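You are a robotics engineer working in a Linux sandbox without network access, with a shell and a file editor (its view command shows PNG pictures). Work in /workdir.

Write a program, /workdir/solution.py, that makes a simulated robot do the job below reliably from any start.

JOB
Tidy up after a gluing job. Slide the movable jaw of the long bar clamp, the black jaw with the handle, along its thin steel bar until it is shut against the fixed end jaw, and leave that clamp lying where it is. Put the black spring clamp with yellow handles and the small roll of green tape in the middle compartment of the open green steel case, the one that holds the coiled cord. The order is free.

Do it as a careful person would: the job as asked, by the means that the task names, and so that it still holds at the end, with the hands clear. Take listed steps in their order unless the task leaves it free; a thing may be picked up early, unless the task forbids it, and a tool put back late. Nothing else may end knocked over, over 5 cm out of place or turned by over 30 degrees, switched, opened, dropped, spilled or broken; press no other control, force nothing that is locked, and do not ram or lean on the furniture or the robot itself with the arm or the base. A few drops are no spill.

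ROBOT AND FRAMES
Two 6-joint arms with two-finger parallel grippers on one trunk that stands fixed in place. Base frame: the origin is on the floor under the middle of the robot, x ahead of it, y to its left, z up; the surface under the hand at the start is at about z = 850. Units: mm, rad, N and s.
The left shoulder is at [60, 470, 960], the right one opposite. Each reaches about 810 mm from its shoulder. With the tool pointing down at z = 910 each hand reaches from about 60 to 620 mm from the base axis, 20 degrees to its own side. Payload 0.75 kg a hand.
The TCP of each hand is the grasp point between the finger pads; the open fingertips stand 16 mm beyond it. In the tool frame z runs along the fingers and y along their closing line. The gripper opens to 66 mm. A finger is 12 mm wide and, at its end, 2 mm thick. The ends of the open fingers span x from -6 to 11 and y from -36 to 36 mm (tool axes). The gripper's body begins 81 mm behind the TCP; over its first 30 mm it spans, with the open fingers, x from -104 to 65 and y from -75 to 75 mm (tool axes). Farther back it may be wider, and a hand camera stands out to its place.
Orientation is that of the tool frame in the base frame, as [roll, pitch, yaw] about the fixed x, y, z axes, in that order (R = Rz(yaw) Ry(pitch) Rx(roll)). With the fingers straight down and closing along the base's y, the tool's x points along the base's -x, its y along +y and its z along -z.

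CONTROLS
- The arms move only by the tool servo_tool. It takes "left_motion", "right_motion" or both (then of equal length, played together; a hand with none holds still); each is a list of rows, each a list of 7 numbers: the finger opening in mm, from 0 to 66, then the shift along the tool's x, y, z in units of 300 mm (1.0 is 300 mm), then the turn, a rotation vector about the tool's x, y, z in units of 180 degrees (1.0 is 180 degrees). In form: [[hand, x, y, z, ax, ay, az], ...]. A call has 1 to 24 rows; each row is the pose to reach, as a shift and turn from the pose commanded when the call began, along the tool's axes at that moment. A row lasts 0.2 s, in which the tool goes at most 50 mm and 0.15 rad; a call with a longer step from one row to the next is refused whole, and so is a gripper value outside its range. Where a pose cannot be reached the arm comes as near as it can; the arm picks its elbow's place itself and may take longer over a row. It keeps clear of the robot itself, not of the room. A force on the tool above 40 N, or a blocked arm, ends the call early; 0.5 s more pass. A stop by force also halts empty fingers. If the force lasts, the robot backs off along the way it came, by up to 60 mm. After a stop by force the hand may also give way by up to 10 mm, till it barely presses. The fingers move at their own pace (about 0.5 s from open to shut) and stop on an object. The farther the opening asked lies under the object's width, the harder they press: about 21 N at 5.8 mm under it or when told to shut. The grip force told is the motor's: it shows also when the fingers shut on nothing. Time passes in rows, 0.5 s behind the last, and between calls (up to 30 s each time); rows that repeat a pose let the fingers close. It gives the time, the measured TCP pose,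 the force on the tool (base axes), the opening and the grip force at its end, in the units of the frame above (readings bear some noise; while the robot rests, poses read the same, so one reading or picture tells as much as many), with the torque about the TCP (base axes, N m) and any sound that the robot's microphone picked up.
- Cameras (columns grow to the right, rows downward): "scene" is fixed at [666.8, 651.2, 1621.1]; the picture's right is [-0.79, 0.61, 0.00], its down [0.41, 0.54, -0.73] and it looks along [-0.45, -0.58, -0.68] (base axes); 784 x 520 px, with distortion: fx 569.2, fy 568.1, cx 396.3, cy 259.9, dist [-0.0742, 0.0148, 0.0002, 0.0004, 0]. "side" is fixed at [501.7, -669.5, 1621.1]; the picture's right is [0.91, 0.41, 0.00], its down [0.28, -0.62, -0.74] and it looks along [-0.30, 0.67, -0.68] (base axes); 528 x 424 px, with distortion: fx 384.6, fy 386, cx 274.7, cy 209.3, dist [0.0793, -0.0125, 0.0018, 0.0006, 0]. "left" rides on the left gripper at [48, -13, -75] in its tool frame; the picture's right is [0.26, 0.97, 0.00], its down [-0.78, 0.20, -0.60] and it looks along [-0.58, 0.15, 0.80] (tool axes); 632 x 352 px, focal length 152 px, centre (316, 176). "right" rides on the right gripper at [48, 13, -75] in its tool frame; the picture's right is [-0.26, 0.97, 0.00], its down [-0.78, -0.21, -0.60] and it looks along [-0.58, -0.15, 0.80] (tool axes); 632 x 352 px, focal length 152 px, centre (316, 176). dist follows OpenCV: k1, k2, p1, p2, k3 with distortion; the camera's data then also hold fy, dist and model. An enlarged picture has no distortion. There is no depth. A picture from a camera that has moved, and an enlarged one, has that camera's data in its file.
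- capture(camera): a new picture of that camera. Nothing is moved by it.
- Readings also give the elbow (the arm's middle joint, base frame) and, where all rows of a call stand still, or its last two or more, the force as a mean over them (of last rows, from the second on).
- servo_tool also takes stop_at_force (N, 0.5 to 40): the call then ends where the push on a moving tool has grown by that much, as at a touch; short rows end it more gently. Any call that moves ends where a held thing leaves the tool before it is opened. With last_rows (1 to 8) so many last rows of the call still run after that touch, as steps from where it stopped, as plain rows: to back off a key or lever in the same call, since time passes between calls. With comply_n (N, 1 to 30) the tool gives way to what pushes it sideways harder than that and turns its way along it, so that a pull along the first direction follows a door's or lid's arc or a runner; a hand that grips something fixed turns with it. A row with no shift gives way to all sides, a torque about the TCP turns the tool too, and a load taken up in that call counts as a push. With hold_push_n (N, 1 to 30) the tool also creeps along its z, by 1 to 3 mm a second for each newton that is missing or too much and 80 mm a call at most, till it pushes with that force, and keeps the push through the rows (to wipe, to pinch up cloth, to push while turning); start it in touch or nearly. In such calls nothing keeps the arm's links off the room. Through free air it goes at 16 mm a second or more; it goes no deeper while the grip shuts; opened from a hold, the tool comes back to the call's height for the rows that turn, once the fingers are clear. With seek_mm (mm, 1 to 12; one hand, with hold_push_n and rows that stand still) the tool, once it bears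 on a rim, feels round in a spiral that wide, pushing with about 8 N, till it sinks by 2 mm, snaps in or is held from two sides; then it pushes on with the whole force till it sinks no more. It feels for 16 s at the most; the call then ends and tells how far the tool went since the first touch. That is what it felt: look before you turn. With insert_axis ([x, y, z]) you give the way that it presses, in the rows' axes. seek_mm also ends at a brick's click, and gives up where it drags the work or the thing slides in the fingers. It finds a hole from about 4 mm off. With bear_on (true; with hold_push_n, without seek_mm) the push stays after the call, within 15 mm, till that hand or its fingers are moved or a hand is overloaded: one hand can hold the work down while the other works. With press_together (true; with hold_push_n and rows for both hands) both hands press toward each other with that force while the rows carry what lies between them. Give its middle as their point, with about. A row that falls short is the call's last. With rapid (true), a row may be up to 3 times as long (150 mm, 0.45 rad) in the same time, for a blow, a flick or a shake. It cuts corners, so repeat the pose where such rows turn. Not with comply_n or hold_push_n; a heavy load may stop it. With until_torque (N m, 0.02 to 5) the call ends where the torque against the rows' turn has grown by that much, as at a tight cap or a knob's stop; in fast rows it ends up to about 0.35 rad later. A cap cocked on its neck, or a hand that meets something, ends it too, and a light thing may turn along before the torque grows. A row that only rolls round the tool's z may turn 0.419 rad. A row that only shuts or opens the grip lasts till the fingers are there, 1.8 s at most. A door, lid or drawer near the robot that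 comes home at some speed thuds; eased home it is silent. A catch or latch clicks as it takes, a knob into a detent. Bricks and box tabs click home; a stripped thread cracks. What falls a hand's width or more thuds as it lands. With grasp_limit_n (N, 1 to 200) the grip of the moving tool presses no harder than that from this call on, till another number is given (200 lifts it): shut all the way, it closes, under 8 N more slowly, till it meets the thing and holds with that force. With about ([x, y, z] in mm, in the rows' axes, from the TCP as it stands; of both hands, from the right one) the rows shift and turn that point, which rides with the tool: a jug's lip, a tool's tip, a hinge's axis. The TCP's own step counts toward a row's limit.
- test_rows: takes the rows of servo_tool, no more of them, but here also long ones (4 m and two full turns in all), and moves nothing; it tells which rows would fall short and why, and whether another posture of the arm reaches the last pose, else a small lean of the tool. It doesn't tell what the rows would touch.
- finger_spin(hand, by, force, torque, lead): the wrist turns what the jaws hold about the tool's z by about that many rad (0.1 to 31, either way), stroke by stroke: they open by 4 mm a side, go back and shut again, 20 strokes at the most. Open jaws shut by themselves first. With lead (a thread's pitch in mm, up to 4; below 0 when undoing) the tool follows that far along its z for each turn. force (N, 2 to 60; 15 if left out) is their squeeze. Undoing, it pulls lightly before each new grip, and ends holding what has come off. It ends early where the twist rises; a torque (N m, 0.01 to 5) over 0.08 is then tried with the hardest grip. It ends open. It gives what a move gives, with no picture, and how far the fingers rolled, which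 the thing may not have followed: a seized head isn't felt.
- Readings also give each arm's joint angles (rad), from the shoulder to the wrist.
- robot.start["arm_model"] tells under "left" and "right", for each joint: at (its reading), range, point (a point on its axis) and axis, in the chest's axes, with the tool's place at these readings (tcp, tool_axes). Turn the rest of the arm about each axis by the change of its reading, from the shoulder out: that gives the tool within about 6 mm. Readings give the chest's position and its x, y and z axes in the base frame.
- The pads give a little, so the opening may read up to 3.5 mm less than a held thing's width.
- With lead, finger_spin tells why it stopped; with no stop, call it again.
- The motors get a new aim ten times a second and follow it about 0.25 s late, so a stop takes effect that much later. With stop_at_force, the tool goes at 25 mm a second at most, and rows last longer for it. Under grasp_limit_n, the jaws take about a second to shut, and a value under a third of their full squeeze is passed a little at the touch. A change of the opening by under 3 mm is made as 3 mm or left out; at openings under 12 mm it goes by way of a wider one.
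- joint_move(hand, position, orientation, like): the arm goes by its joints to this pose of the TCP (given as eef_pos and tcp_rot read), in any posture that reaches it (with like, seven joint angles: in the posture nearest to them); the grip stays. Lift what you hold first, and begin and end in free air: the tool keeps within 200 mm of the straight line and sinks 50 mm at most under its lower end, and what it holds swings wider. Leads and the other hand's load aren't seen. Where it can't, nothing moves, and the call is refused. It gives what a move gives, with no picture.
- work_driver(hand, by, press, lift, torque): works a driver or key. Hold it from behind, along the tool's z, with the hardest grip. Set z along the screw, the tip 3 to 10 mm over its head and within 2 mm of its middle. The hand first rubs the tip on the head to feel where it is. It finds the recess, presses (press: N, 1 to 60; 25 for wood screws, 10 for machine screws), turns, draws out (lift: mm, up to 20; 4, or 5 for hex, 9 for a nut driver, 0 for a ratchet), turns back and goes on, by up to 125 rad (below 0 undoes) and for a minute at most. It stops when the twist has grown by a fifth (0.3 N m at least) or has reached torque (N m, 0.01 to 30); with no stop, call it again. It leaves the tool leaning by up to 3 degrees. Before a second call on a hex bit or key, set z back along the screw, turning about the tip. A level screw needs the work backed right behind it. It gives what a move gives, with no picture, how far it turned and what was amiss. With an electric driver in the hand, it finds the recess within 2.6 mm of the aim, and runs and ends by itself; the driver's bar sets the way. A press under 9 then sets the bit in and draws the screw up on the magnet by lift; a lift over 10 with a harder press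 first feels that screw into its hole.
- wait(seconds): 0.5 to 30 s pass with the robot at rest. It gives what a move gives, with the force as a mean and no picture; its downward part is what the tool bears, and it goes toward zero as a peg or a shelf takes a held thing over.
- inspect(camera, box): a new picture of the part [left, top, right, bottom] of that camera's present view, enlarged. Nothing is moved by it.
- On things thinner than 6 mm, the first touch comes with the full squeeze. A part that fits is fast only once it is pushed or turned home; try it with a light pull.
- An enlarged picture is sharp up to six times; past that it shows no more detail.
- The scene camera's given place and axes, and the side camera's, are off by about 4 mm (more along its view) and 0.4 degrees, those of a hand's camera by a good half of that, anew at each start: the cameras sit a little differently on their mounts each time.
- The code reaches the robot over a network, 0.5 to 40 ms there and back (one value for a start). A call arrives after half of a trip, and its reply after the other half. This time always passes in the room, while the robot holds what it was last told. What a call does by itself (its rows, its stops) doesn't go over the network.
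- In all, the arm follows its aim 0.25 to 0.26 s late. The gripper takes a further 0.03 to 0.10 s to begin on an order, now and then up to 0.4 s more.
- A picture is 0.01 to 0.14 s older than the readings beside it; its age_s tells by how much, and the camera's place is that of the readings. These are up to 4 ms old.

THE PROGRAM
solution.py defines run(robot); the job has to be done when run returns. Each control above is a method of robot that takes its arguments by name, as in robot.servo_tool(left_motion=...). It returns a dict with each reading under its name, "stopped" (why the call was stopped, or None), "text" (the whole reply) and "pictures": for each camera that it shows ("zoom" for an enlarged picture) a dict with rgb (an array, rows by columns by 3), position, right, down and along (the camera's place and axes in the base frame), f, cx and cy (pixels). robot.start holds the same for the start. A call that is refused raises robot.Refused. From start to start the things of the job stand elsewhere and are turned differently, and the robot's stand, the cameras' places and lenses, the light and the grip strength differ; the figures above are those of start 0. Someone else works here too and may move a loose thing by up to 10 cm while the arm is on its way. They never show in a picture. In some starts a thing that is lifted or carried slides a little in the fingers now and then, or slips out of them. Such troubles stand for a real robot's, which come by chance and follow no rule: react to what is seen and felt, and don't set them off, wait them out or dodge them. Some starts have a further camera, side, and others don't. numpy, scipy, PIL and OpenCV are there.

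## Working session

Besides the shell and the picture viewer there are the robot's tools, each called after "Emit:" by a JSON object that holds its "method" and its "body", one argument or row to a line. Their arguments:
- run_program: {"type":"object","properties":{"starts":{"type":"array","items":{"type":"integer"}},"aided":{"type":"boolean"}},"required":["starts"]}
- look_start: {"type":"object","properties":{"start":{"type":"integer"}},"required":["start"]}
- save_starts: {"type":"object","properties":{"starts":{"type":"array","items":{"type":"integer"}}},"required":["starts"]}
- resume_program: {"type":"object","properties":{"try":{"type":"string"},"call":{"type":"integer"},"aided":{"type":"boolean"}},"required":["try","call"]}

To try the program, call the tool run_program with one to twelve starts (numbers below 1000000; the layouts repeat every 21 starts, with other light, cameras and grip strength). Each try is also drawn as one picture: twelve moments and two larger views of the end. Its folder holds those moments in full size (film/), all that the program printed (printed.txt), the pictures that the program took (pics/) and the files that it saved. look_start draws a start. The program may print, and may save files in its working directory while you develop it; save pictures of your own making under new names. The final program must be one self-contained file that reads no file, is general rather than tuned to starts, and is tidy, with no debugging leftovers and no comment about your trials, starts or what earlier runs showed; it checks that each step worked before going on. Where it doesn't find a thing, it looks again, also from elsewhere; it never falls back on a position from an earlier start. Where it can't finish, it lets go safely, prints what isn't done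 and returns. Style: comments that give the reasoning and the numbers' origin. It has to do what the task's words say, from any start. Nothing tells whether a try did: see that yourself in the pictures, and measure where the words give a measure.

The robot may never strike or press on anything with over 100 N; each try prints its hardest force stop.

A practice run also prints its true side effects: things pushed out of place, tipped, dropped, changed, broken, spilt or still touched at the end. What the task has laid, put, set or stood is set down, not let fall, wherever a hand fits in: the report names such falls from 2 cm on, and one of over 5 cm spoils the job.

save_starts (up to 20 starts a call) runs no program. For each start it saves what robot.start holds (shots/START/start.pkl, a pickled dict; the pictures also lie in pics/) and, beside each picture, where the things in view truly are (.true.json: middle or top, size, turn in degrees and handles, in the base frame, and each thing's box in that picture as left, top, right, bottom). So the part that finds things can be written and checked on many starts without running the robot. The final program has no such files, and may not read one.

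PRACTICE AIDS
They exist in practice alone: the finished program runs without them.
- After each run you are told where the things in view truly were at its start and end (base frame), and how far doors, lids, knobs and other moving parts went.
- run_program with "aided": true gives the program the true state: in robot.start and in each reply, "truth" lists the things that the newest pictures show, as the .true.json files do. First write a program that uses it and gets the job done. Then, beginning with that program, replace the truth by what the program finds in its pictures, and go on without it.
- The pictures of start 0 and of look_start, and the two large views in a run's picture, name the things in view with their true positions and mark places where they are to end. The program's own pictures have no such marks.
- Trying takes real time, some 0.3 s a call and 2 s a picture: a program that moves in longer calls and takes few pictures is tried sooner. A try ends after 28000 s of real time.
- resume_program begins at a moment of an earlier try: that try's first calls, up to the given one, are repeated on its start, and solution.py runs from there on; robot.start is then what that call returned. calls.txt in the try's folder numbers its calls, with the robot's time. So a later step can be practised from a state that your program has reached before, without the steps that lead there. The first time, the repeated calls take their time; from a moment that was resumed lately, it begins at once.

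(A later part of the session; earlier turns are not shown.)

```bash
cd /workdir; cat src/a_head.py src/c_hand.py
```

```text
"""Tidy up after a gluing job: stow the tape and the spring clamp, shut the bar clamp.

Seeing.  The scene camera's picture, laid flat on the bench, is the map in which everything is
measured.  A hand lies up to 6 degrees and some millimetres off its readings, so each picture from
a hand is matched to the mottled bench top in that map, which tells where the hand truly is.
Things are found by fitting their solid shapes to the colours in a picture.

Doing.  The left hand takes the tape by its wall and the spring clamp across its pivot and sets
them down in the case.  What lies too far out for an upright hand is first fetched nearer.  The
bar clamp slides on the bench more easily than its jaw does on the bar, so the left hand holds the
bar while the right hand pushes the jaw shut.

Units are mm, rad and N, in the base frame unless said otherwise.
"""
import functools
import itertools
from collections import namedtuple

import cv2
import numpy as np
from scipy.optimize import least_squares
from scipy.spatial import ConvexHull
from scipy.spatial.transform import Rotation

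BENCH = 850.0                            # height of the bench top
WORKSPACE = (150, 860, -760, 760)        # x and y limits of what the two arms can reach on it
UP = np.array([0.0, 0.0, 1.0])


class Trouble(Exception):
    """A step could not be carried out."""


# ---------------------------------------------------------------------------------- geometry

def turn(rotvec):
    return Rotation.from_rotvec(rotvec).as_matrix()


def rotvec(matrix):
    return Rotation.from_matrix(matrix).as_rotvec()


def spin(angle):
    c, s = np.cos(angle), np.sin(angle)
    return np.array([[c, -s, 0.0], [s, c, 0.0], [0.0, 0.0, 1.0]])


def wrap(angle):
    return (angle + np.pi) % (2 * np.pi) - np.pi


def heading(angle):
    return np.array([np.cos(angle), np.sin(angle), 0.0])


def length(vector):
    return float(np.linalg.norm(vector))


def box(x0, x1, y0, y1, z0, z1):
    return np.array(list(itertools.product((x0, x1), (y0, y1), (z0, z1))), float)


def disc(radius, *heights):
    angles = np.linspace(0, 2 * np.pi, 24, endpoint=False)
    return np.array([radius * heading(a) + z * UP for z in heights for a in angles])


def rod(start, end, width, z0, z1):
    """A lying rod of oval section between two points (x, y)."""
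    along = np.subtract(end, start)
    across = heading(np.arctan2(along[1], along[0]) + np.pi / 2)
    angles = np.linspace(0, 2 * np.pi, 8, endpoint=False)
    return np.array([np.append(p, (z0 + z1) / 2) + width / 2 * np.cos(a) * across
                     + (z1 - z0) / 2 * np.sin(a) * UP for p in (start, end) for a in angles])


class Place(namedtuple("Place", "x y yaw gap z", defaults=(0.0, BENCH))):
    """How a thing lies: its origin, its turn, the bar clamp's opening, and its underside's height."""

    @property
    def origin(self):
        return np.array([self.x, self.y, self.z])

    def to_base(self, points):
        return np.asarray(points, float) @ spin(self.yaw).T + self.origin

    def to_local(self, points):
        return (np.asarray(points, float) - self.origin) @ spin(self.yaw)



# ------------------------------------------------------------------------------------- hands

class Pose(namedtuple("Pose", "position axes")):
    """Of a hand: its TCP, and the tool's x, y and z as the columns of a matrix."""

    def to_base(self, points):
        return np.asarray(points, float) @ self.axes.T + self.position

    def moved(self, shift):
        return Pose(self.position + shift, self.axes)

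    @property
    def lean(self):
        """The rotation vector that swings the fingers from straight down to where they point."""
        axis = np.cross(-UP, self.axes[:, 2])
        return axis / max(length(axis), 1e-9) * np.arctan2(length(axis), -self.axes[2, 2])

    @property
    def yaw(self):
        x, y, _ = turn(-self.lean) @ self.axes[:, 0]
        return np.arctan2(-y, -x)


def pointing(yaw, lean=(0, 0, 0)):
    """Tool axes with the fingers down and the camera looking along the yaw, then leant."""
    return turn(lean) @ spin(yaw) @ np.diag([-1.0, 1.0, -1.0])


# The gripper in tool axes, measured from enlarged pictures.  A finger's sections from the tip up are
# z, x from, x to, and y from and to beyond half the opening.  Behind come the rail, the motor, the
# camera and the wrist.
FINGER = [(18, -4, 9, 0, 3), (-36, -22, 24, 2, 20), (-45, -25, 27, 4, 34), (-60, -27, 22, 6, 38),
          (-81, -20, 20, 10, 42)]
PALM = [box(-20, 20, -75, 75, -100, -81), box(-104, -20, -22, 22, -130, -84),
        box(40, 65, -24, 24, -95, -70), box(-35, 35, -35, 35, -230, -100)]
WIDE = 66               # the widest opening


def finger_solids(opening):
    solids = []
    for side in (-1, 1):
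        sections = [box(x0, x1, side * (opening / 2 + y0), side * (opening / 2 + y1), z, z)[::2]
                    for z, x0, x1, y0, y1 in FINGER]
        solids += [np.stack(pair, 1).reshape(8, 3) for pair in zip(sections, sections[1:])]
    return solids


@functools.lru_cache(maxsize=None)
def hand_points(opening):
    """Points all through the hand, 14 mm apart at most."""
    clouds = []
    for solid in finger_solids(opening) + PALM:
        cloud = solid.reshape(2, 2, 2, 3)
        for axis in range(3):
            near, far = np.take(cloud, 0, axis), np.take(cloud, 1, axis)
            count = int(np.linalg.norm(far - near, axis=-1).max() / 14) + 2
            cloud = np.linspace(near, far, count, axis=axis)
        clouds.append(cloud.reshape(-1, 3))
    return np.vstack(clouds)


def camera_offset(view, pose):
    """How far a hand's camera sits from its given place (up to 6 mm), in tool axes: the shift by
    which the edges of the wide open fingers fall on edges in its picture."""
    near_side = np.sign((view.position - pose.position) @ pose.axes[:, 1])
    edges = []
    for side in (-1, 1):
        tip, heel = (-2.7, 33.5, 17.4), (7.3, 33.7, 17.7)
        front = ((7.4, 34, 18.8), (22.3, 48, -37)) if side == near_side else (heel, (18.4, 36.7, -34.5))
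        edges += [np.linspace(a, b, count) * [1, side, 1]
                  for (a, b), count in (((tip, (-25.5, 39.6, -51.4)), 24), (front, 24), ((tip, heel), 10))]

    def sharpness(offsets):
        total = 0
        for edge in edges:
            pixels = view.project(pose.to_base(edge - offsets[:, None]))
            run = pixels[:, -1:] - pixels[:, :1]
            across = run[..., ::-1] * [-1, 1] / np.linalg.norm(run, axis=2, keepdims=True)
            total += view.contrast(pixels, across).sum(1)
        return total

    best = np.zeros(3)
    for span, count in ((7, 21), (1, 11)):
        offsets = best + np.array(list(itertools.product(np.linspace(-span, span, count), repeat=3)))
        best = offsets[sharpness(offsets).argmax()]
    return best


class Arm:
    """One arm.  Its poses are true ones, in the map's frame, unless they are called read."""

    HAND = 200          # from the wrist's centre to the TCP
    REACH = 585         # from the shoulder to the wrist: 606 less room for the sag and the errors
    ROLL = 2.9          # of the wrist either way, short of its stop at 3.05

    def __init__(self, robot, side, readings):
        self.robot, self.side, self.readings = robot, side, readings
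        self.sign = 1 if side == "left" else -1
        self.shoulder = np.array([60.0, 470.0 * self.sign, 960.0])
        self.opening = WIDE
        # How the hand lies off its readings.  That comes from the joints, so it is kept in axes
        # that swing with the arm about the shoulder.
        self.twist, self.offset = np.zeros(3), np.zeros(3)
        self.last_fix = None
        self.mount = camera_offset(View(robot.start["pictures"][side]), self.read)

    @property
    def read(self):
        return Pose(np.array(self.readings[self.side + "_eef_pos"], float),
                    Rotation.from_euler("xyz", self.readings[self.side + "_tcp_rot"]).as_matrix())

    @property
    def pose(self):
        return self.corrected(self.read, 1)

    @property
    def width(self):
        return self.readings[self.side + "_grip_width"]

    def bearing(self, point):
        return np.arctan2(point[1] - self.shoulder[1], point[0] - self.shoulder[0])

    def corrected(self, pose, sign):
        """The true pose for a read one (sign 1), or the other way round (-1)."""
        swing = spin(self.bearing(pose.position))
        return Pose(pose.position + sign * swing @ self.offset, turn(sign * swing @ self.twist) @ pose.axes)

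    def roll(self, pose):
        return wrap(pose.yaw - self.bearing(pose.position))

    def stretch(self, pose):
        return length(self.corrected(pose, -1).to_base([0, 0, -self.HAND]) - self.shoulder)

    def reaches(self, pose):
        """A lean takes some of the wrist's roll, about half its own angle."""
        return self.stretch(pose) <= self.REACH and abs(self.roll(pose)) + length(pose.lean) / 2 < self.ROLL

    def leant_out(self, pose, about=(0, 0, 0)):
        """The pose with the fingers swung outward, about a point in tool axes, till the wrist is in reach."""
        point = pose.to_base(about)
        for angle in np.arange(0, 1.0, 0.02):
            axes = turn(angle * heading(self.bearing(point) - np.pi / 2)) @ pose.axes
            leant = Pose(point - axes @ about, axes)
            if self.stretch(leant) <= self.REACH:
                return leant
        raise Trouble(f"the {self.side} arm can't reach {np.round(point)}")

    def solids(self):
        """Hulls of the whole arm, some 45 mm thick each way, for the fixed cameras."""
        pose, cube = self.pose, box(-45, 45, -45, 45, -45, 45)
        joints = [self.shoulder - 100 * UP, self.readings[self.side + "_elbow"], pose.to_base([0, 0, -self.HAND])]
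        links = [np.vstack([cube + a, cube + b]) for a, b in zip(joints, joints[1:])]
        return links + [pose.to_base(np.vstack(PALM) * 1.1), pose.to_base(np.vstack(finger_solids(self.width)))]

    def look(self, bench_map):
        """A view from this hand.  Where it shows enough of the bench, it renews the hand's errors."""
        view = View(self.robot.capture(camera=self.side)["pictures"][self.side])
        read, pose = self.read, self.pose
        camera = (view.position - read.position) @ read.axes + self.mount
        view.shift(pose.axes @ read.axes.T, pose.to_base(camera) - view.position)
        view.hide([pose.to_base(solid) for solid in finger_solids(self.width)])
        near = (self.last_fix is not None and length(read.position - self.last_fix.position) < 70
                and length(rotvec(read.axes @ self.last_fix.axes.T)) < 0.2)
        change = bench_map.align(view, *((0.025, 4) if near else (0.08, 8)))
        if change is not None:
            axes = change[0] @ pose.axes
            swing = spin(self.bearing(read.position))
            self.twist = rotvec(axes @ read.axes.T) @ swing
            self.offset = (view.position - axes @ camera - read.position) @ swing
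            self.last_fix = read
        return view

    def line(self, start, goal, pace):
        """Poses on the straight way, pace mm apart at most.  The wrist rolls clear of its stop."""
        (roll0, lean0), (roll1, lean1) = [(self.roll(pose), pose.lean) for pose in (start, goal)]
        count = int(length(goal.position - start.position) / pace) + 1
        while True:
            poses = []
            for share in np.linspace(0, 1, count + 1):
                position = start.position + share * (goal.position - start.position)
                yaw = self.bearing(position) + roll0 + share * (roll1 - roll0)
                poses.append(Pose(position, pointing(yaw, lean0 + share * (lean1 - lean0))))
            step = max(length(rotvec(a.axes.T @ b.axes)) for a, b in zip(poses, poses[1:]))
            if step < 0.13:         # a row may turn by 0.15
                return poses[1:]
            count = int(count * step / 0.12) + 1

    def send(self, rows, **options):
        reply = self.robot.servo_tool(**{self.side + "_motion": np.array(rows, float).tolist()}, **options)
        self.readings.update(reply)
        return reply["stopped"]

    def grip(self, opening):
        self.opening = float(np.clip(opening, 0, WIDE))
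        self.send([[self.opening, 0, 0, 0, 0, 0, 0]] * 2)

    def move(self, goal, pace=35, **options):
        """One straight move by what is still missing.  Returns why it was stopped, or None."""
        origin = self.read
        poses = self.line(origin, self.corrected(goal, -1), pace)
        for first in range(0, len(poses), 24):
            batch = poses[first:first + 24]
            stopped = self.send([[self.opening, *(pose.position - origin.position) @ origin.axes / 300,
                                  *rotvec(origin.axes.T @ pose.axes) / np.pi] for pose in batch], **options)
            if stopped:
                return stopped
            origin = batch[-1]
        return None

    def go(self, goal, within=2.0, tries=3, **options):
        """Moves, and makes up for what the soft joints leave undone.  Small steps up or down are
        lost in the joints' friction, so twice as much is allowed in height."""
        for _ in range(tries):
            stopped = self.move(goal, **options)
            miss = (goal.position - self.pose.position) * [1, 1, 0.5]
            if stopped or (length(miss) < within and length(rotvec(goal.axes @ self.pose.axes.T)) < 0.05):
                break
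        return stopped

    def reach(self, goal, within=2.0, **options):
        """As go, through free air, where a stop or a wide miss is a trouble."""
        stopped = self.go(goal, within, **options)
        if stopped or length(goal.position - self.pose.position) > 25:
            raise Trouble(f"the {self.side} hand was stopped: {stopped or 'it fell short'}")
```

```bash
cd /workdir; cat src/d_plan.py; cat src/z_debug.py
```

```text
# ---------------------------------------------------------------------------------- planning

Block = namedtuple("Block", "origin axes low high")

# Unknown things on the bench (a cork block, a sponge, tools) stand up to 35 mm high.
ODDMENTS = Block(np.zeros(3), np.eye(3), np.array([-2e3, -2e3, 0]), np.array([2e3, 2e3, BENCH + 35]))

# The middle compartment in the case's frame: x from and to, y from and to; its floor is 4 mm up.
BAY, BAY_FLOOR = (-140, 61, -83, 87), 4


def blocks_of(place, solids):
    return [Block(place.origin, spin(place.yaw), points.min(0), points.max(0)) for points in solids]


def case_blocks(place):
    """The walls, the carrying handle, what lies around the middle compartment, and the lid."""
    x0, x1, y0, y1 = BAY
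    solids = [box(side * CASE_X, side * (CASE_X - 3), -CASE_Y, CASE_Y, 0, CASE_TOP) for side in (-1, 1)]
    solids += [box(-CASE_X, CASE_X, side * CASE_Y, side * (CASE_Y - 3), 0, CASE_TOP) for side in (-1, 1)]
    solids += [box(x0 - 45, x0, -70, 70, 0, 70), box(x0, CASE_X, -CASE_Y, y0, 0, 65),
               box(x1, CASE_X, y0, y1, 0, 65), box(x0, CASE_X, y1, CASE_Y, 0, 80)]
    hinge = np.array([CASE_X, 0, CASE_TOP])
    span = LID_EDGE - hinge
    lid = Block(place.to_base(hinge), spin(place.yaw) @ turn([0, -np.arctan2(span[2], span[0]), 0]),
                np.array([0, -CASE_Y, -5]), np.array([length(span), CASE_Y, 20]))
    return blocks_of(place, solids) + [lid]


def clamp_blocks(place):
    bar = box(-BAR_WIDTH / 2, BAR_WIDTH / 2, 0, BAR_END, 0, BAR_TOP)
    return blocks_of(place, [points for points, _ in clamp_parts(place.gap)] + [bar])


def clearance(points, blocks):
    """The least distance from any of the points to any of the blocks; 0 if one is inside."""
    least = np.inf
    for origin, axes, low, high in blocks:
        local = (points - origin) @ axes
        least = min(least, ((local - np.clip(local, low, high)) ** 2).sum(1).min())
    return np.sqrt(least)


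HOVER = 33              # above a grip the fingertips pass 10 mm over the tallest thing of the job


class Grip(namedtuple("Grip", "pose opening width")):
    """A hand's pose in a thing's own frame, the opening it comes with, and the width it should feel."""

    def at(self, place, above=0.0):
        """The hand's pose on the thing, or higher by the way that leads out between the fingers."""
        axes = spin(place.yaw) @ self.pose.axes
        way = UP - axes[2, 1] * axes[:, 1]
        return Pose(place.to_base(self.pose.position) + above * way / way[2], axes)

    def taken(self, place, pose):
        """The grip as it is, with the thing at this place and the hand at that pose."""
        return self._replace(pose=Pose(place.to_local(pose.position), spin(-place.yaw) @ pose.axes))

    def place(self, pose):
        """Where the thing is with the hand at this pose."""
        yaw = pose.yaw - self.pose.yaw
        x, y, z = pose.position - spin(yaw) @ self.pose.position
        return Place(x, y, yaw, z=z)


def grips_at(spot, closing, opening, width, pitches, rolls):
    """Grips with the middle of the pads over a spot, closing along the given heading, either way
    round.  They pitch about the closing line and roll across it; the fingertips stay 4 mm up."""
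    grips, tips = [], np.vstack(finger_solids(opening))
    tips = tips[tips[:, 2] > 0]
    for yaw, pitch, roll in itertools.product(closing + np.array([-0.5, 0.5]) * np.pi, pitches, rolls):
        axes = pointing(yaw, roll * heading(closing - np.pi / 2) + pitch * heading(closing))
        position = np.append(spot, 0.0) - 10 * axes[:, 2]
        position[2] = 4 - (tips @ axes.T)[:, 2].min()
        grips.append(Grip(Pose(position, axes), opening, width))
    return grips


def tape_grips():
    """By the wall, one finger in the 30 mm hole: that leaves room to roll but hardly to pitch."""
    return [grip for angle in np.radians(np.arange(0, 360, 20))
            for grip in grips_at(23 * heading(angle)[:2], angle, 34, 16, (-0.15, 0, 0.15),
                                 np.arange(-0.5, 0.51, 0.1))]


def spring_grips():
    """Across both legs by the pivot, where they are parallel and a squeeze doesn't open them.  A hand
    that leans over the handles, which spread, grips nearer the nose.  Where none of that can be
    reached, one leg will do, and lets the hand roll as well."""
    grips = [grip for pitch in np.arange(-0.8, 0.81, 0.1)
             for grip in grips_at((10 + 18 * max(-pitch, 0), 0), np.pi / 2, WIDE, 54, [pitch], (-0.12, 0, 0.12))]
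    for side in (-1, 1):
        grips += grips_at((-22, 25 * side), np.pi / 2 - 0.19 * side, 32, 13,
                          np.arange(-0.6, 0.61, 0.2), (-0.5, -0.35, 0.35, 0.5))
    return grips


# Each loose thing has its berths in the case's frame.
Loose = namedtuple("Loose", "name parts colours least_share round grips berths")
TAPE = Loose("tape", tape_parts(), ["green"], 0.45, True, tape_grips(),
             [Place(-50, 42, yaw, z=BAY_FLOOR + 12) for yaw in np.radians(np.arange(0, 360, 20))])
SPRING = Loose("spring clamp", spring_parts(), ["yellow", "black"], 0.7, False, spring_grips(),
               [Place(-44, -20, 0.0, z=BAY_FLOOR + 10)])


def body_of(thing):
    return np.vstack([points for points, _ in thing.parts])


def awkwardness(arm, grip, place, blocks):
    """What a grip at a place costs, in radians of lean; infinite out of reach or with under 5 mm of room."""
    poses = [grip.at(place), grip.at(place, HOVER)]
    if not all(arm.reaches(pose) for pose in poses):
        return np.inf
    local = hand_points(grip.opening)
    points = np.vstack([pose.to_base(local) for pose in poses])
    palm = poses[0].to_base(local[local[:, 2] < -30])
    room = min(clearance(points, blocks), palm[:, 2].min() - BENCH - 10)
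    if room < 5:
        return np.inf
    return length(grip.pose.lean) + 0.03 * abs(arm.roll(poses[0])) + 0.6 * max(1 - room / 25, 0)


def cheapest(choices, cost, bound):
    """The choice of least cost, or None.  The bound of a choice is a quick floor under its cost."""
    best, least = None, np.inf
    for floor, k in sorted((bound(choice), k) for k, choice in enumerate(choices)):
        if floor >= least:
            break
        value = cost(choices[k])
        if value < least:
            best, least = choices[k], value
    return best


# ======== development hooks (not part of the final program)
import time as _time, pickle as _pickle
np.set_printoptions(precision=1, suppress=True, linewidth=200)
_T = {}; _V = []; _LOG = open("log.txt", "w")
def _p(*a):
    _LOG.write(" ".join(str(x) for x in a) + "\n"); _LOG.flush()
_print = print
def print(*a):
    _print(*a); _p("PRINT", *a)
def _f(x):
    if isinstance(x, Sighting): return f"S({_f(x.place)} m={x.match:.2f} sh={x.share:.2f})"
    if isinstance(x, Place): return f"P({x.x:.1f},{x.y:.1f},{np.degrees(x.yaw):.1f}d,g{x.gap:.1f},z{x.z:.0f})"
    if isinstance(x, Pose): return f"[{x.position} yaw {np.degrees(x.yaw):.0f} lean {np.degrees(x.lean[:2])}]"
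    if isinstance(x, Grip): return f"G({_f(x.pose)} o{x.opening} w{x.width})"
    if isinstance(x, Arm): return x.side
    if isinstance(x, Loose): return x.name
    if isinstance(x, tuple): return " ".join(_f(y) for y in x)
    if isinstance(x, (View, list)) or callable(x): return ""
    if isinstance(x, np.ndarray) and x.size > 6: return ""
    return str(x)
def _truth():
    out = []
    for n in ("insulating tape", "spring clamp", "bar clamp", "bar clamp jaw", "box charger plug"):
        t = _T.get(n)
        if t: out.append(n[:14] + " " + " ".join(f"{k}={v}" for k, v in t.items() if k in ("centre", "yaw", "now", "tilt", "size")))
    return " | ".join(out)
def _wrap(owner, name, truth=False):
    get = owner.__getitem__ if isinstance(owner, dict) else lambda n: getattr(owner, n)
    f = get(name)
    def g(*a, **k):
        t = _time.process_time()
        try: r = f(*a, **k)
        except Trouble as e:
            _p("  !", name, e); raise
        _p("  *", name, _f(tuple(x for x in a if not isinstance(x, Job))), "->", _f(r), f"{_time.process_time()-t:.1f}s")
        if truth and _T: _p("    truth", _truth())
        return r
    owner.__setitem__(name, g) if isinstance(owner, dict) else setattr(owner, name, g)
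for _n in ("find_loose", "find_clamp", "find_case"): _wrap(globals(), _n)
for _n in ("plan", "pick", "take", "put", "release", "is_stowed", "sight_clamp", "slide_jaw"): _wrap(Job, _n, True)
_fit = fit_loose
def fit_loose(view, thing, place):
    r = _fit(view, thing, place)
    import sys
    if sys._getframe(1).f_code.co_name in ("pick", "put", "refit"): _p("  * fit", _f(place), "->", _f(r))
    return r
_move = Arm.move
def _mv(self, goal, pace=35, **k):
    a = self.pose.position; r = _move(self, goal, pace, **k); rd = self.readings
    other = "right" if self.side == "left" else "left"
    _p(f"mv {self.side[0]} t={rd['time_s']:.1f} by {goal.position-a} to {_f(goal)} err {self.pose.position-goal.position} {np.degrees(length(rotvec(goal.axes@self.pose.axes.T))):.1f}d",
       "F", np.array(rd[self.side+"_contact_force"]), "w", self.width, f"q7 {rd[self.side+'_joint angles'][6]:.2f} st {self.stretch(self.pose):.0f}", r or "",
       "REACH" if "reach" in rd["text"] else "", ("oth %s" % np.array(rd[other+"_eef_pos"])) if k.get("stop_at_force", 0) > 15 else "",
       *[l for l in rd["text"].split("\n") if "sound" in l.lower() or "heard" in l.lower()])
    return r
Arm.move = _mv
_grip = Arm.grip
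def _gr(self, o):
    _grip(self, o); _p(f"grip {self.side[0]} {o:.1f} -> {self.width} {self.readings[self.side+'_grip_force']}", _f(self.pose))
Arm.grip = _gr
_look = Arm.look
def _lk(self, m):
    a = self.pose; v = _look(self, m); b = self.pose
    _p(f"look {self.side[0]} #{len(_V)} fix={self.last_fix is not None and length(self.last_fix.position-self.read.position)<.5} d {b.position-a.position} {np.degrees(rotvec(b.axes@a.axes.T))} off {self.offset} tw {np.degrees(self.twist)}")
    _V.append(dict(rgb=v.rgb, position=v.position.copy(), axes=v.axes.copy(), focal=v.focal, centre=v.centre, free=v.free > 0, pose=tuple(b), truth=dict(_T)))
    return v
Arm.look = _lk
class _Spy:
    def __init__(s, r):
        s._r = r; s.start = r.start; s.Refused = r.Refused
        for t in r.start.get("truth", []): _T[t["name"]] = t
    def __getattr__(s, n):
        def call(**k):
            o = getattr(s._r, n)(**k)
            for t in o.get("truth", []): _T[t["name"]] = t
            return o
        return call
_run = run
def run(robot):
    try: _run(_Spy(robot))
    finally:
        _p("END", _truth()); _pickle.dump(_V, open("views.pkl", "wb"))
```

```bash
cd /workdir; cat src/e_job.py
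```

```text
# --------------------------------------------------------------------------------------- job

TOUCH = 12              # N: the joints' friction alone can show as some 10 N on the way down
ATTEMPTS = 8


class Job:
    def __init__(self, robot):
        self.robot = robot
        self.readings = dict(robot.start)
        self.arms = [Arm(robot, side, self.readings) for side in ("left", "right")]
        self.map = BenchMap()
        self.overview = None        # the latest view of the scene camera
        self.case = self.clamp = None
        self.places = {}            # of the loose things, while they are known and not in the case
        self.failed = []            # hand poses at which a grip came to nothing

    # ----------------------------------------------------------------------------- getting about

    def blocks(self, but=None):
        blocks = case_blocks(self.case) if self.case else []
        if self.clamp and but != "bar clamp":
            blocks += clamp_blocks(self.clamp)
        for thing in (TAPE, SPRING):
            if thing.name in self.places and thing.name != but:
                blocks += blocks_of(self.places[thing.name], [body_of(thing)])
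        return blocks

    def travel(self, arm, goal, load=None):
        """Up, across and down to the goal, no higher than the hand and its load need.  The 22 mm of
        room are for the arm's sag; beside the lid there may be only less."""
        points = hand_points(round(max(arm.opening, arm.width)))
        if load is not None:
            points = np.vstack([points, load])
        start, blocks = arm.pose, self.blocks() + [ODDMENTS]
        heights = np.arange(min(start.position[2], goal.position[2]), BENCH + 300, 15)
        for room, height in itertools.product((22, 8), heights):
            corners = [arm.leant_out(pose.moved(max(height - pose.position[2], 0) * UP)) for pose in (start, goal)]
            if all(clearance(pose.to_base(points), blocks) > room for pose in [corners[0]] + arm.line(*corners, 25)):
                break
        else:
            raise Trouble("there is no free way for the hand")
        pace = 40 if load is None else 25
        for corner, end in zip(corners, (start, goal)):
            if corner.position[2] > end.position[2] + 3:
                arm.reach(corner, within=5, pace=pace)
        arm.reach(goal, within=3, pace=pace)

    def withdraw(self, arms=None):
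        """Takes the hands back over the robot's own stand, out of the way and out of the view."""
        for arm in arms or self.arms:
            rest = Pose(np.array([130.0, 230.0 * arm.sign, BENCH + 250]), pointing(0.0))
            if length(rest.position - arm.pose.position) > 30:
                self.travel(arm, rest)

    # ------------------------------------------------------------------------------------ looking

    def screened(self, picture):
        screens = [solid for arm in self.arms for solid in arm.solids()]
        return View(picture).hide(screens + (case_screens(self.case) if self.case else []))

    def fixed_views(self):
        self.withdraw()
        self.overview = self.screened(self.robot.capture(camera="scene")["pictures"]["scene"])
        self.map.add(self.overview)
        yield self.overview
        if "side" in self.robot.start["pictures"]:
            view = self.screened(self.robot.capture(camera="side")["pictures"]["side"])
            self.map.align(view, 0.012, 6)
            yield view

    def enlarge(self, point):
        """Sharpens the map some 200 mm around a point, for a hand that comes close."""
        size = np.array(self.overview.free.shape[::-1])
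        half = size * min(230 * self.overview.focal[0] / length(point - self.overview.position) / size[0], 0.5)
        middle = np.clip(self.overview.project(point), half, size - half)
        window = [int(edge) for edge in np.r_[middle - half, middle + half]]
        self.map.add(self.screened(self.robot.inspect(camera="scene", box=window)["pictures"]["zoom"]))

    def overlook(self, arm, point, distance):
        """A hand's view down on a point, which then lies in the part that its fingers leave free."""
        in_sight = np.array([26.0, 0.0, distance])
        axes = pointing(arm.bearing(point))
        arm.opening = WIDE
        self.travel(arm, arm.leant_out(Pose(point - axes @ in_sight, axes), in_sight))
        return arm.look(self.map)

    def views(self):
        """Ever more views of the bench: from the fixed cameras, then from the hands."""
        yield from self.fixed_views()
        for bearing, radius, arm in itertools.product((0.9, 0.2), (600, 300, 450, 750), self.arms):
            point = arm.shoulder + radius * heading(-arm.sign * bearing)
            point[2] = BENCH
            try:
                self.withdraw([other for other in self.arms if other is not arm])
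                view = self.overlook(arm, point, 250)
            except Trouble:
                continue
            yield view.hide(case_screens(self.case) if self.case else [])

    def search(self, finder, name):
        for view in self.views():
            sighting = finder(view)
            if sighting:
                return sighting.place
        raise Trouble(f"the {name} is nowhere to be seen")

    def survey(self):
        """Finds the case, and notes whatever else is in plain view, to keep clear of it."""
        self.case = self.search(find_case, "case")
        for view in self.fixed_views():
            if self.clamp is None:
                sighting = find_clamp(view)
                self.clamp = sighting and sighting.place
            for thing in (TAPE, SPRING):
                sighting = thing.name not in self.places and find_loose(view, thing)
                if sighting:
                    self.places[thing.name] = sighting.place
        for place in self.places.values():
            self.enlarge(place.origin)

    def clutter(self, points):
        """From 0 to 1, how much of the bench under these points wasn't seen to be bare."""
        ground = np.c_[points[:, :2], np.full(len(points), BENCH + 10)]
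        return float(1 - sample(self.overview.colour("bare"), self.overview.project(ground[None])).mean()) / 2

    # ----------------------------------------------------------------------------- loose things

    def berth(self, arm, thing, grip):
        """The thing's place in the middle compartment that suits this grip best, or None."""
        blocks = self.blocks(but=thing.name)
        places = [Place(*self.case.to_base([b.x, b.y, 0])[:2], self.case.yaw + b.yaw, z=BENCH + b.z)
                  for b in thing.berths]
        loosened = grip._replace(opening=round(min(grip.width + 12, WIDE)))
        return cheapest(places, lambda place: awkwardness(arm, loosened, place, blocks), lambda _: 0)

    def landing(self, arm, thing, grip):
        """A bare spot from which the hand nearer to the case can take the thing upright, or None.
        It lies between things that stand on the bench, and so it is on the bench itself."""
        start, blocks, body = self.places[thing.name], self.blocks(but=thing.name), body_of(thing)
        standing = [start.to_base(body)] + [low_or_high @ axes.T + origin for origin, axes, *ends in blocks
                                            if axes[2, 2] == 1 for low_or_high in ends]
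        sides = ConvexHull(np.vstack(standing)[:, :2]).equations
        shoulder = min((other.shoulder for other in self.arms), key=lambda s: length(s - self.case.origin))
        spots = [spot for spot in flat_grid(WORKSPACE, BENCH, 25).reshape(-1, 3)
                 if length((spot - shoulder)[:2]) < 540 and (sides @ [*spot[:2], 1]).max() < -40]
        places = [Place(x, y, yaw) for x, y, _ in spots for yaw in start.yaw + np.radians(np.arange(0, 360, 20))]

        def way(place):
            return length(place.origin - start.origin) / 1000 + 0.05 * abs(wrap(place.yaw - start.yaw))

        def cost(place):
            points = place.to_base(body)
            room = clearance(points, blocks)
            if room < 15 or (points[:, :2] @ sides[:, :2].T + sides[:, 2]).max() > -15:
                return np.inf
            return way(place) + self.clutter(points) + 8 / room + awkwardness(arm, grip, place, blocks)

        return cheapest(places, cost, lambda place: way(place) + length(grip.pose.lean))

    def plan(self, thing):
        """An arm, a grip and a goal: the compartment, which only a nearly upright hand fits into,
        or else a spot on the way to it."""
        place, blocks = self.places[thing.name], self.blocks(but=thing.name)
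        choices = [(arm, grip) for arm in self.arms for grip in thing.grips]

        def lean(choice):
            return length(choice[1].pose.lean)

        def cost(choice):
            arm, grip = choice
            value = awkwardness(arm, grip, place, blocks)
            if value < np.inf:
                pose = grip.at(place)
                value += 0.3 * self.clutter(pose.to_base(box(-8, 12, -1, 1, 15, 15) * [1, grip.opening / 2 + 8, 1]))
                value += 0.3 * sum(length(pose.position - old.position) < 15
                                   and length(rotvec(pose.axes @ old.axes.T)) < 0.4 for old in self.failed)
                value += 0.5 * (grip.width < 15)
            return value

        near = [choice for choice in choices if lean(choice) < 0.21
                and length(choice[0].shoulder - self.case.origin) < Arm.REACH]
        for group, goal_for in ((near, self.berth), (choices, self.landing)):
            for _ in range(6):
                choice = cheapest(group, cost, lean)
                if choice is None:
                    break
                goal = goal_for(choice[0], thing, choice[1])
                if goal:
                    return *choice, goal
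                group = [other for other in group if other is not choice]
        raise Trouble(f"no hand can get at the {thing.name}")

    def pick(self, arm, thing, grip):
        """Closes in on the thing by sight and takes hold of it.  Returns the grip as it came out."""
        place = self.places[thing.name]
        arm.opening = grip.opening
        self.travel(arm, arm.leant_out(grip.at(place, HOVER).moved(45 * UP)))
        planned = place
        for _ in range(5):
            view = arm.look(self.map)
            sighting = (best_of([fit_loose(view, thing, place)], 0.55, 0.25)
                        or find_loose(view, thing, around(place.origin, 200), place.z))
            if sighting is None:
                del self.places[thing.name]
                raise Trouble(f"the {thing.name} isn't where it was")
            place = self.places[thing.name] = sighting.place
            if length(place.origin - planned.origin) > 25 or abs(wrap(place.yaw - planned.yaw)) > 0.2:
                raise Trouble(f"the {thing.name} lies elsewhere now")
            if length((grip.at(place, HOVER).position - arm.pose.position) * [1, 1, 0.3]) < 3:
                break
            arm.reach(grip.at(place, HOVER))
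        self.take(arm, grip, place)
        del self.places[thing.name]
        return grip.taken(place, arm.pose)

    def take(self, arm, grip, place):
        """From just above, lowers the fingers round a thing and shuts them on it."""
        goal = grip.at(place)
        self.failed.append(goal)
        arm.go(goal, pace=12, stop_at_force=TOUCH)
        if length(goal.position - arm.pose.position) > 7:
            raise Trouble("the fingers didn't get down round it")
        arm.grip(0)
        if abs(arm.width - grip.width) > 5:
            arm.grip(grip.opening)
            raise Trouble("the fingers didn't close on it as they should")
        self.failed.pop()

    def put(self, arm, thing, grip, goal):
        """Carries the held thing to the goal, sets it down and lets go."""
        load = (body_of(thing) - grip.pose.position) @ grip.pose.axes
        over_case = clearance(goal.origin[None], case_blocks(self.case)) < 100 and goal.z > BENCH
        height = BENCH + CASE_TOP + 25 - goal.z if over_case else 55
        self.travel(arm, arm.leant_out(grip.at(goal).moved(height * UP)), load)
        view = arm.look(self.map)
        sighting = best_of([fit_loose(view, thing, grip.place(arm.pose))], 0.5, 0.25)
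        if sighting:                # it may have slid in the fingers
            grip = grip.taken(sighting.place, arm.pose)
        if arm.width < 5:
            raise Trouble(f"the {thing.name} slipped out of the fingers")
        arm.go(grip.at(goal).moved(30 * UP), tries=2, pace=20, stop_at_force=TOUCH)
        arm.go(grip.at(goal), tries=2, pace=10, stop_at_force=TOUCH)
        if grip.place(arm.pose).z > goal.z + (25 if over_case else 10):
            raise Trouble(f"the {thing.name} met something on its way down")
        self.release(arm)

    def release(self, arm):
        """Opens just enough not to push at anything, and draws the fingers out the way they came."""
        arm.grip(arm.width + 12)
        pose = arm.pose
        arm.go(Grip(pose, 0, 0).at(Place(0, 0, 0, z=0), HOVER + 10), within=4, pace=15)

    def is_stowed(self, thing):
        arm = min(self.arms, key=lambda arm: length(arm.shoulder - self.case.origin))
        x0, x1, y0, y1 = BAY
        view = self.overlook(arm, self.case.to_base([(x0 + x1) / 2, (y0 + y1) / 2, 30]), 190)
        step = 2.0
        pixels = view.project(self.case.to_base(flat_grid(BAY, 35, step)))
        area = (sample(view.colour(thing.colours[0]), pixels) > 0.5).sum() * step ** 2
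        return area > 500

    def stow(self, thing):
        for _ in range(ATTEMPTS):
            try:
                if thing.name not in self.places:
                    if self.is_stowed(thing):
                        return
                    self.places[thing.name] = self.search(lambda view: find_loose(view, thing), thing.name)
                    self.enlarge(self.places[thing.name].origin)
                arm, grip, goal = self.plan(thing)
                self.withdraw([other for other in self.arms if other is not arm])
                grip = self.pick(arm, thing, grip)
                self.put(arm, thing, grip, goal)
                if goal.z == BENCH:
                    self.places[thing.name] = goal
            except Trouble as trouble:
                print(f"Trying again: {trouble}.")
        raise Trouble("it didn't work out")

    # ------------------------------------------------------------------------------ the bar clamp

    def sight_clamp(self):
        """Measures the bar clamp from straight above its jaws.  Returns the arm that looked."""
        if self.clamp is None:
            self.clamp = self.search(find_clamp, "bar clamp")
        jaws = self.clamp.to_base([-30, self.clamp.gap / 2 + 20, JAW_TOP])
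        arm = min(self.arms, key=lambda arm: length(arm.shoulder - jaws))
        self.withdraw([other for other in self.arms if other is not arm])
        sighting = find_clamp(self.overlook(arm, jaws, 130))
        self.clamp = sighting and sighting.place
        if sighting is None:
            raise Trouble("the bar clamp isn't where it was")
        return arm

    def settle_over(self, arm, grip):
        """Brings a hand over its place on the bar clamp, by the bench's grain."""
        arm.opening = grip.opening
        self.travel(arm, arm.leant_out(grip.at(self.clamp, HOVER).moved(25 * UP)))
        arm.look(self.map)
        arm.reach(grip.at(self.clamp, HOVER))

    def slide_jaw(self, pusher):
        holder = next(arm for arm in self.arms if arm is not pusher)
        blocks = self.blocks(but="bar clamp")
        holds = [grip for back in (30, 60, 90) for grip in
                 grips_at((0, BAR_END - back), 0.0, 50, BAR_WIDTH, np.arange(-0.8, 0.81, 0.1), (-0.15, 0, 0.15))]
        hold = cheapest(holds, lambda grip: awkwardness(holder, grip, self.clamp, blocks),
                        lambda grip: length(grip.pose.lean))
        pushes = grips_at((-34, self.clamp.gap + JAW_BACK + 22), np.pi / 2, 0, 0, np.arange(-0.6, 0.61, 0.1), [0])
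        push = cheapest(pushes, lambda grip: awkwardness(pusher, grip, self.clamp, blocks),
                        lambda grip: length(grip.pose.lean))
        if hold is None or push is None:
            raise Trouble("the hands can't both get at the bar clamp")
        self.settle_over(holder, hold)
        self.take(holder, hold, self.clamp)
        self.settle_over(pusher, push)
        start = push.at(self.clamp).moved(4 * UP)
        if pusher.go(start, pace=12, stop_at_force=TOUCH):
            raise Trouble("the pushing fingers met something on their way down")
        way = -heading(self.clamp.yaw + np.pi / 2)
        home = self.clamp.gap + 22 - 9
        held_at = holder.pose.position
        for stroke in np.r_[np.linspace(0, home - 8, 4)[1:], np.arange(home - 3, home + 25, 5)]:
            stopped = pusher.move(start.moved(stroke * way), pace=8, stop_at_force=20)
            if stopped or (holder.pose.position - held_at) @ way > 2.5:
                break
        pusher.go(pusher.pose.moved(-12 * way), within=4, pace=10)
        pusher.go(pusher.pose.moved(50 * UP), within=6)
        self.release(holder)

    def shut_clamp(self):
        self.enlarge(self.clamp.to_base([40, BAR_END - 60, 0]))
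        self.enlarge(self.clamp.to_base([40, 80, 0]))
        for _ in range(3):
            pusher = self.sight_clamp()
            if self.clamp.gap < 3:
                return
            self.slide_jaw(pusher)
        raise Trouble("it didn't work out")


def run(robot):
    job = Job(robot)
    job.survey()
    for what, step in (("tape", lambda: job.stow(TAPE)), ("spring", lambda: job.stow(SPRING)), ("clamp", job.shut_clamp)):
        try:
            step()
        except Trouble as trouble:
            print("Not done:", what, trouble)
    job.withdraw()
```

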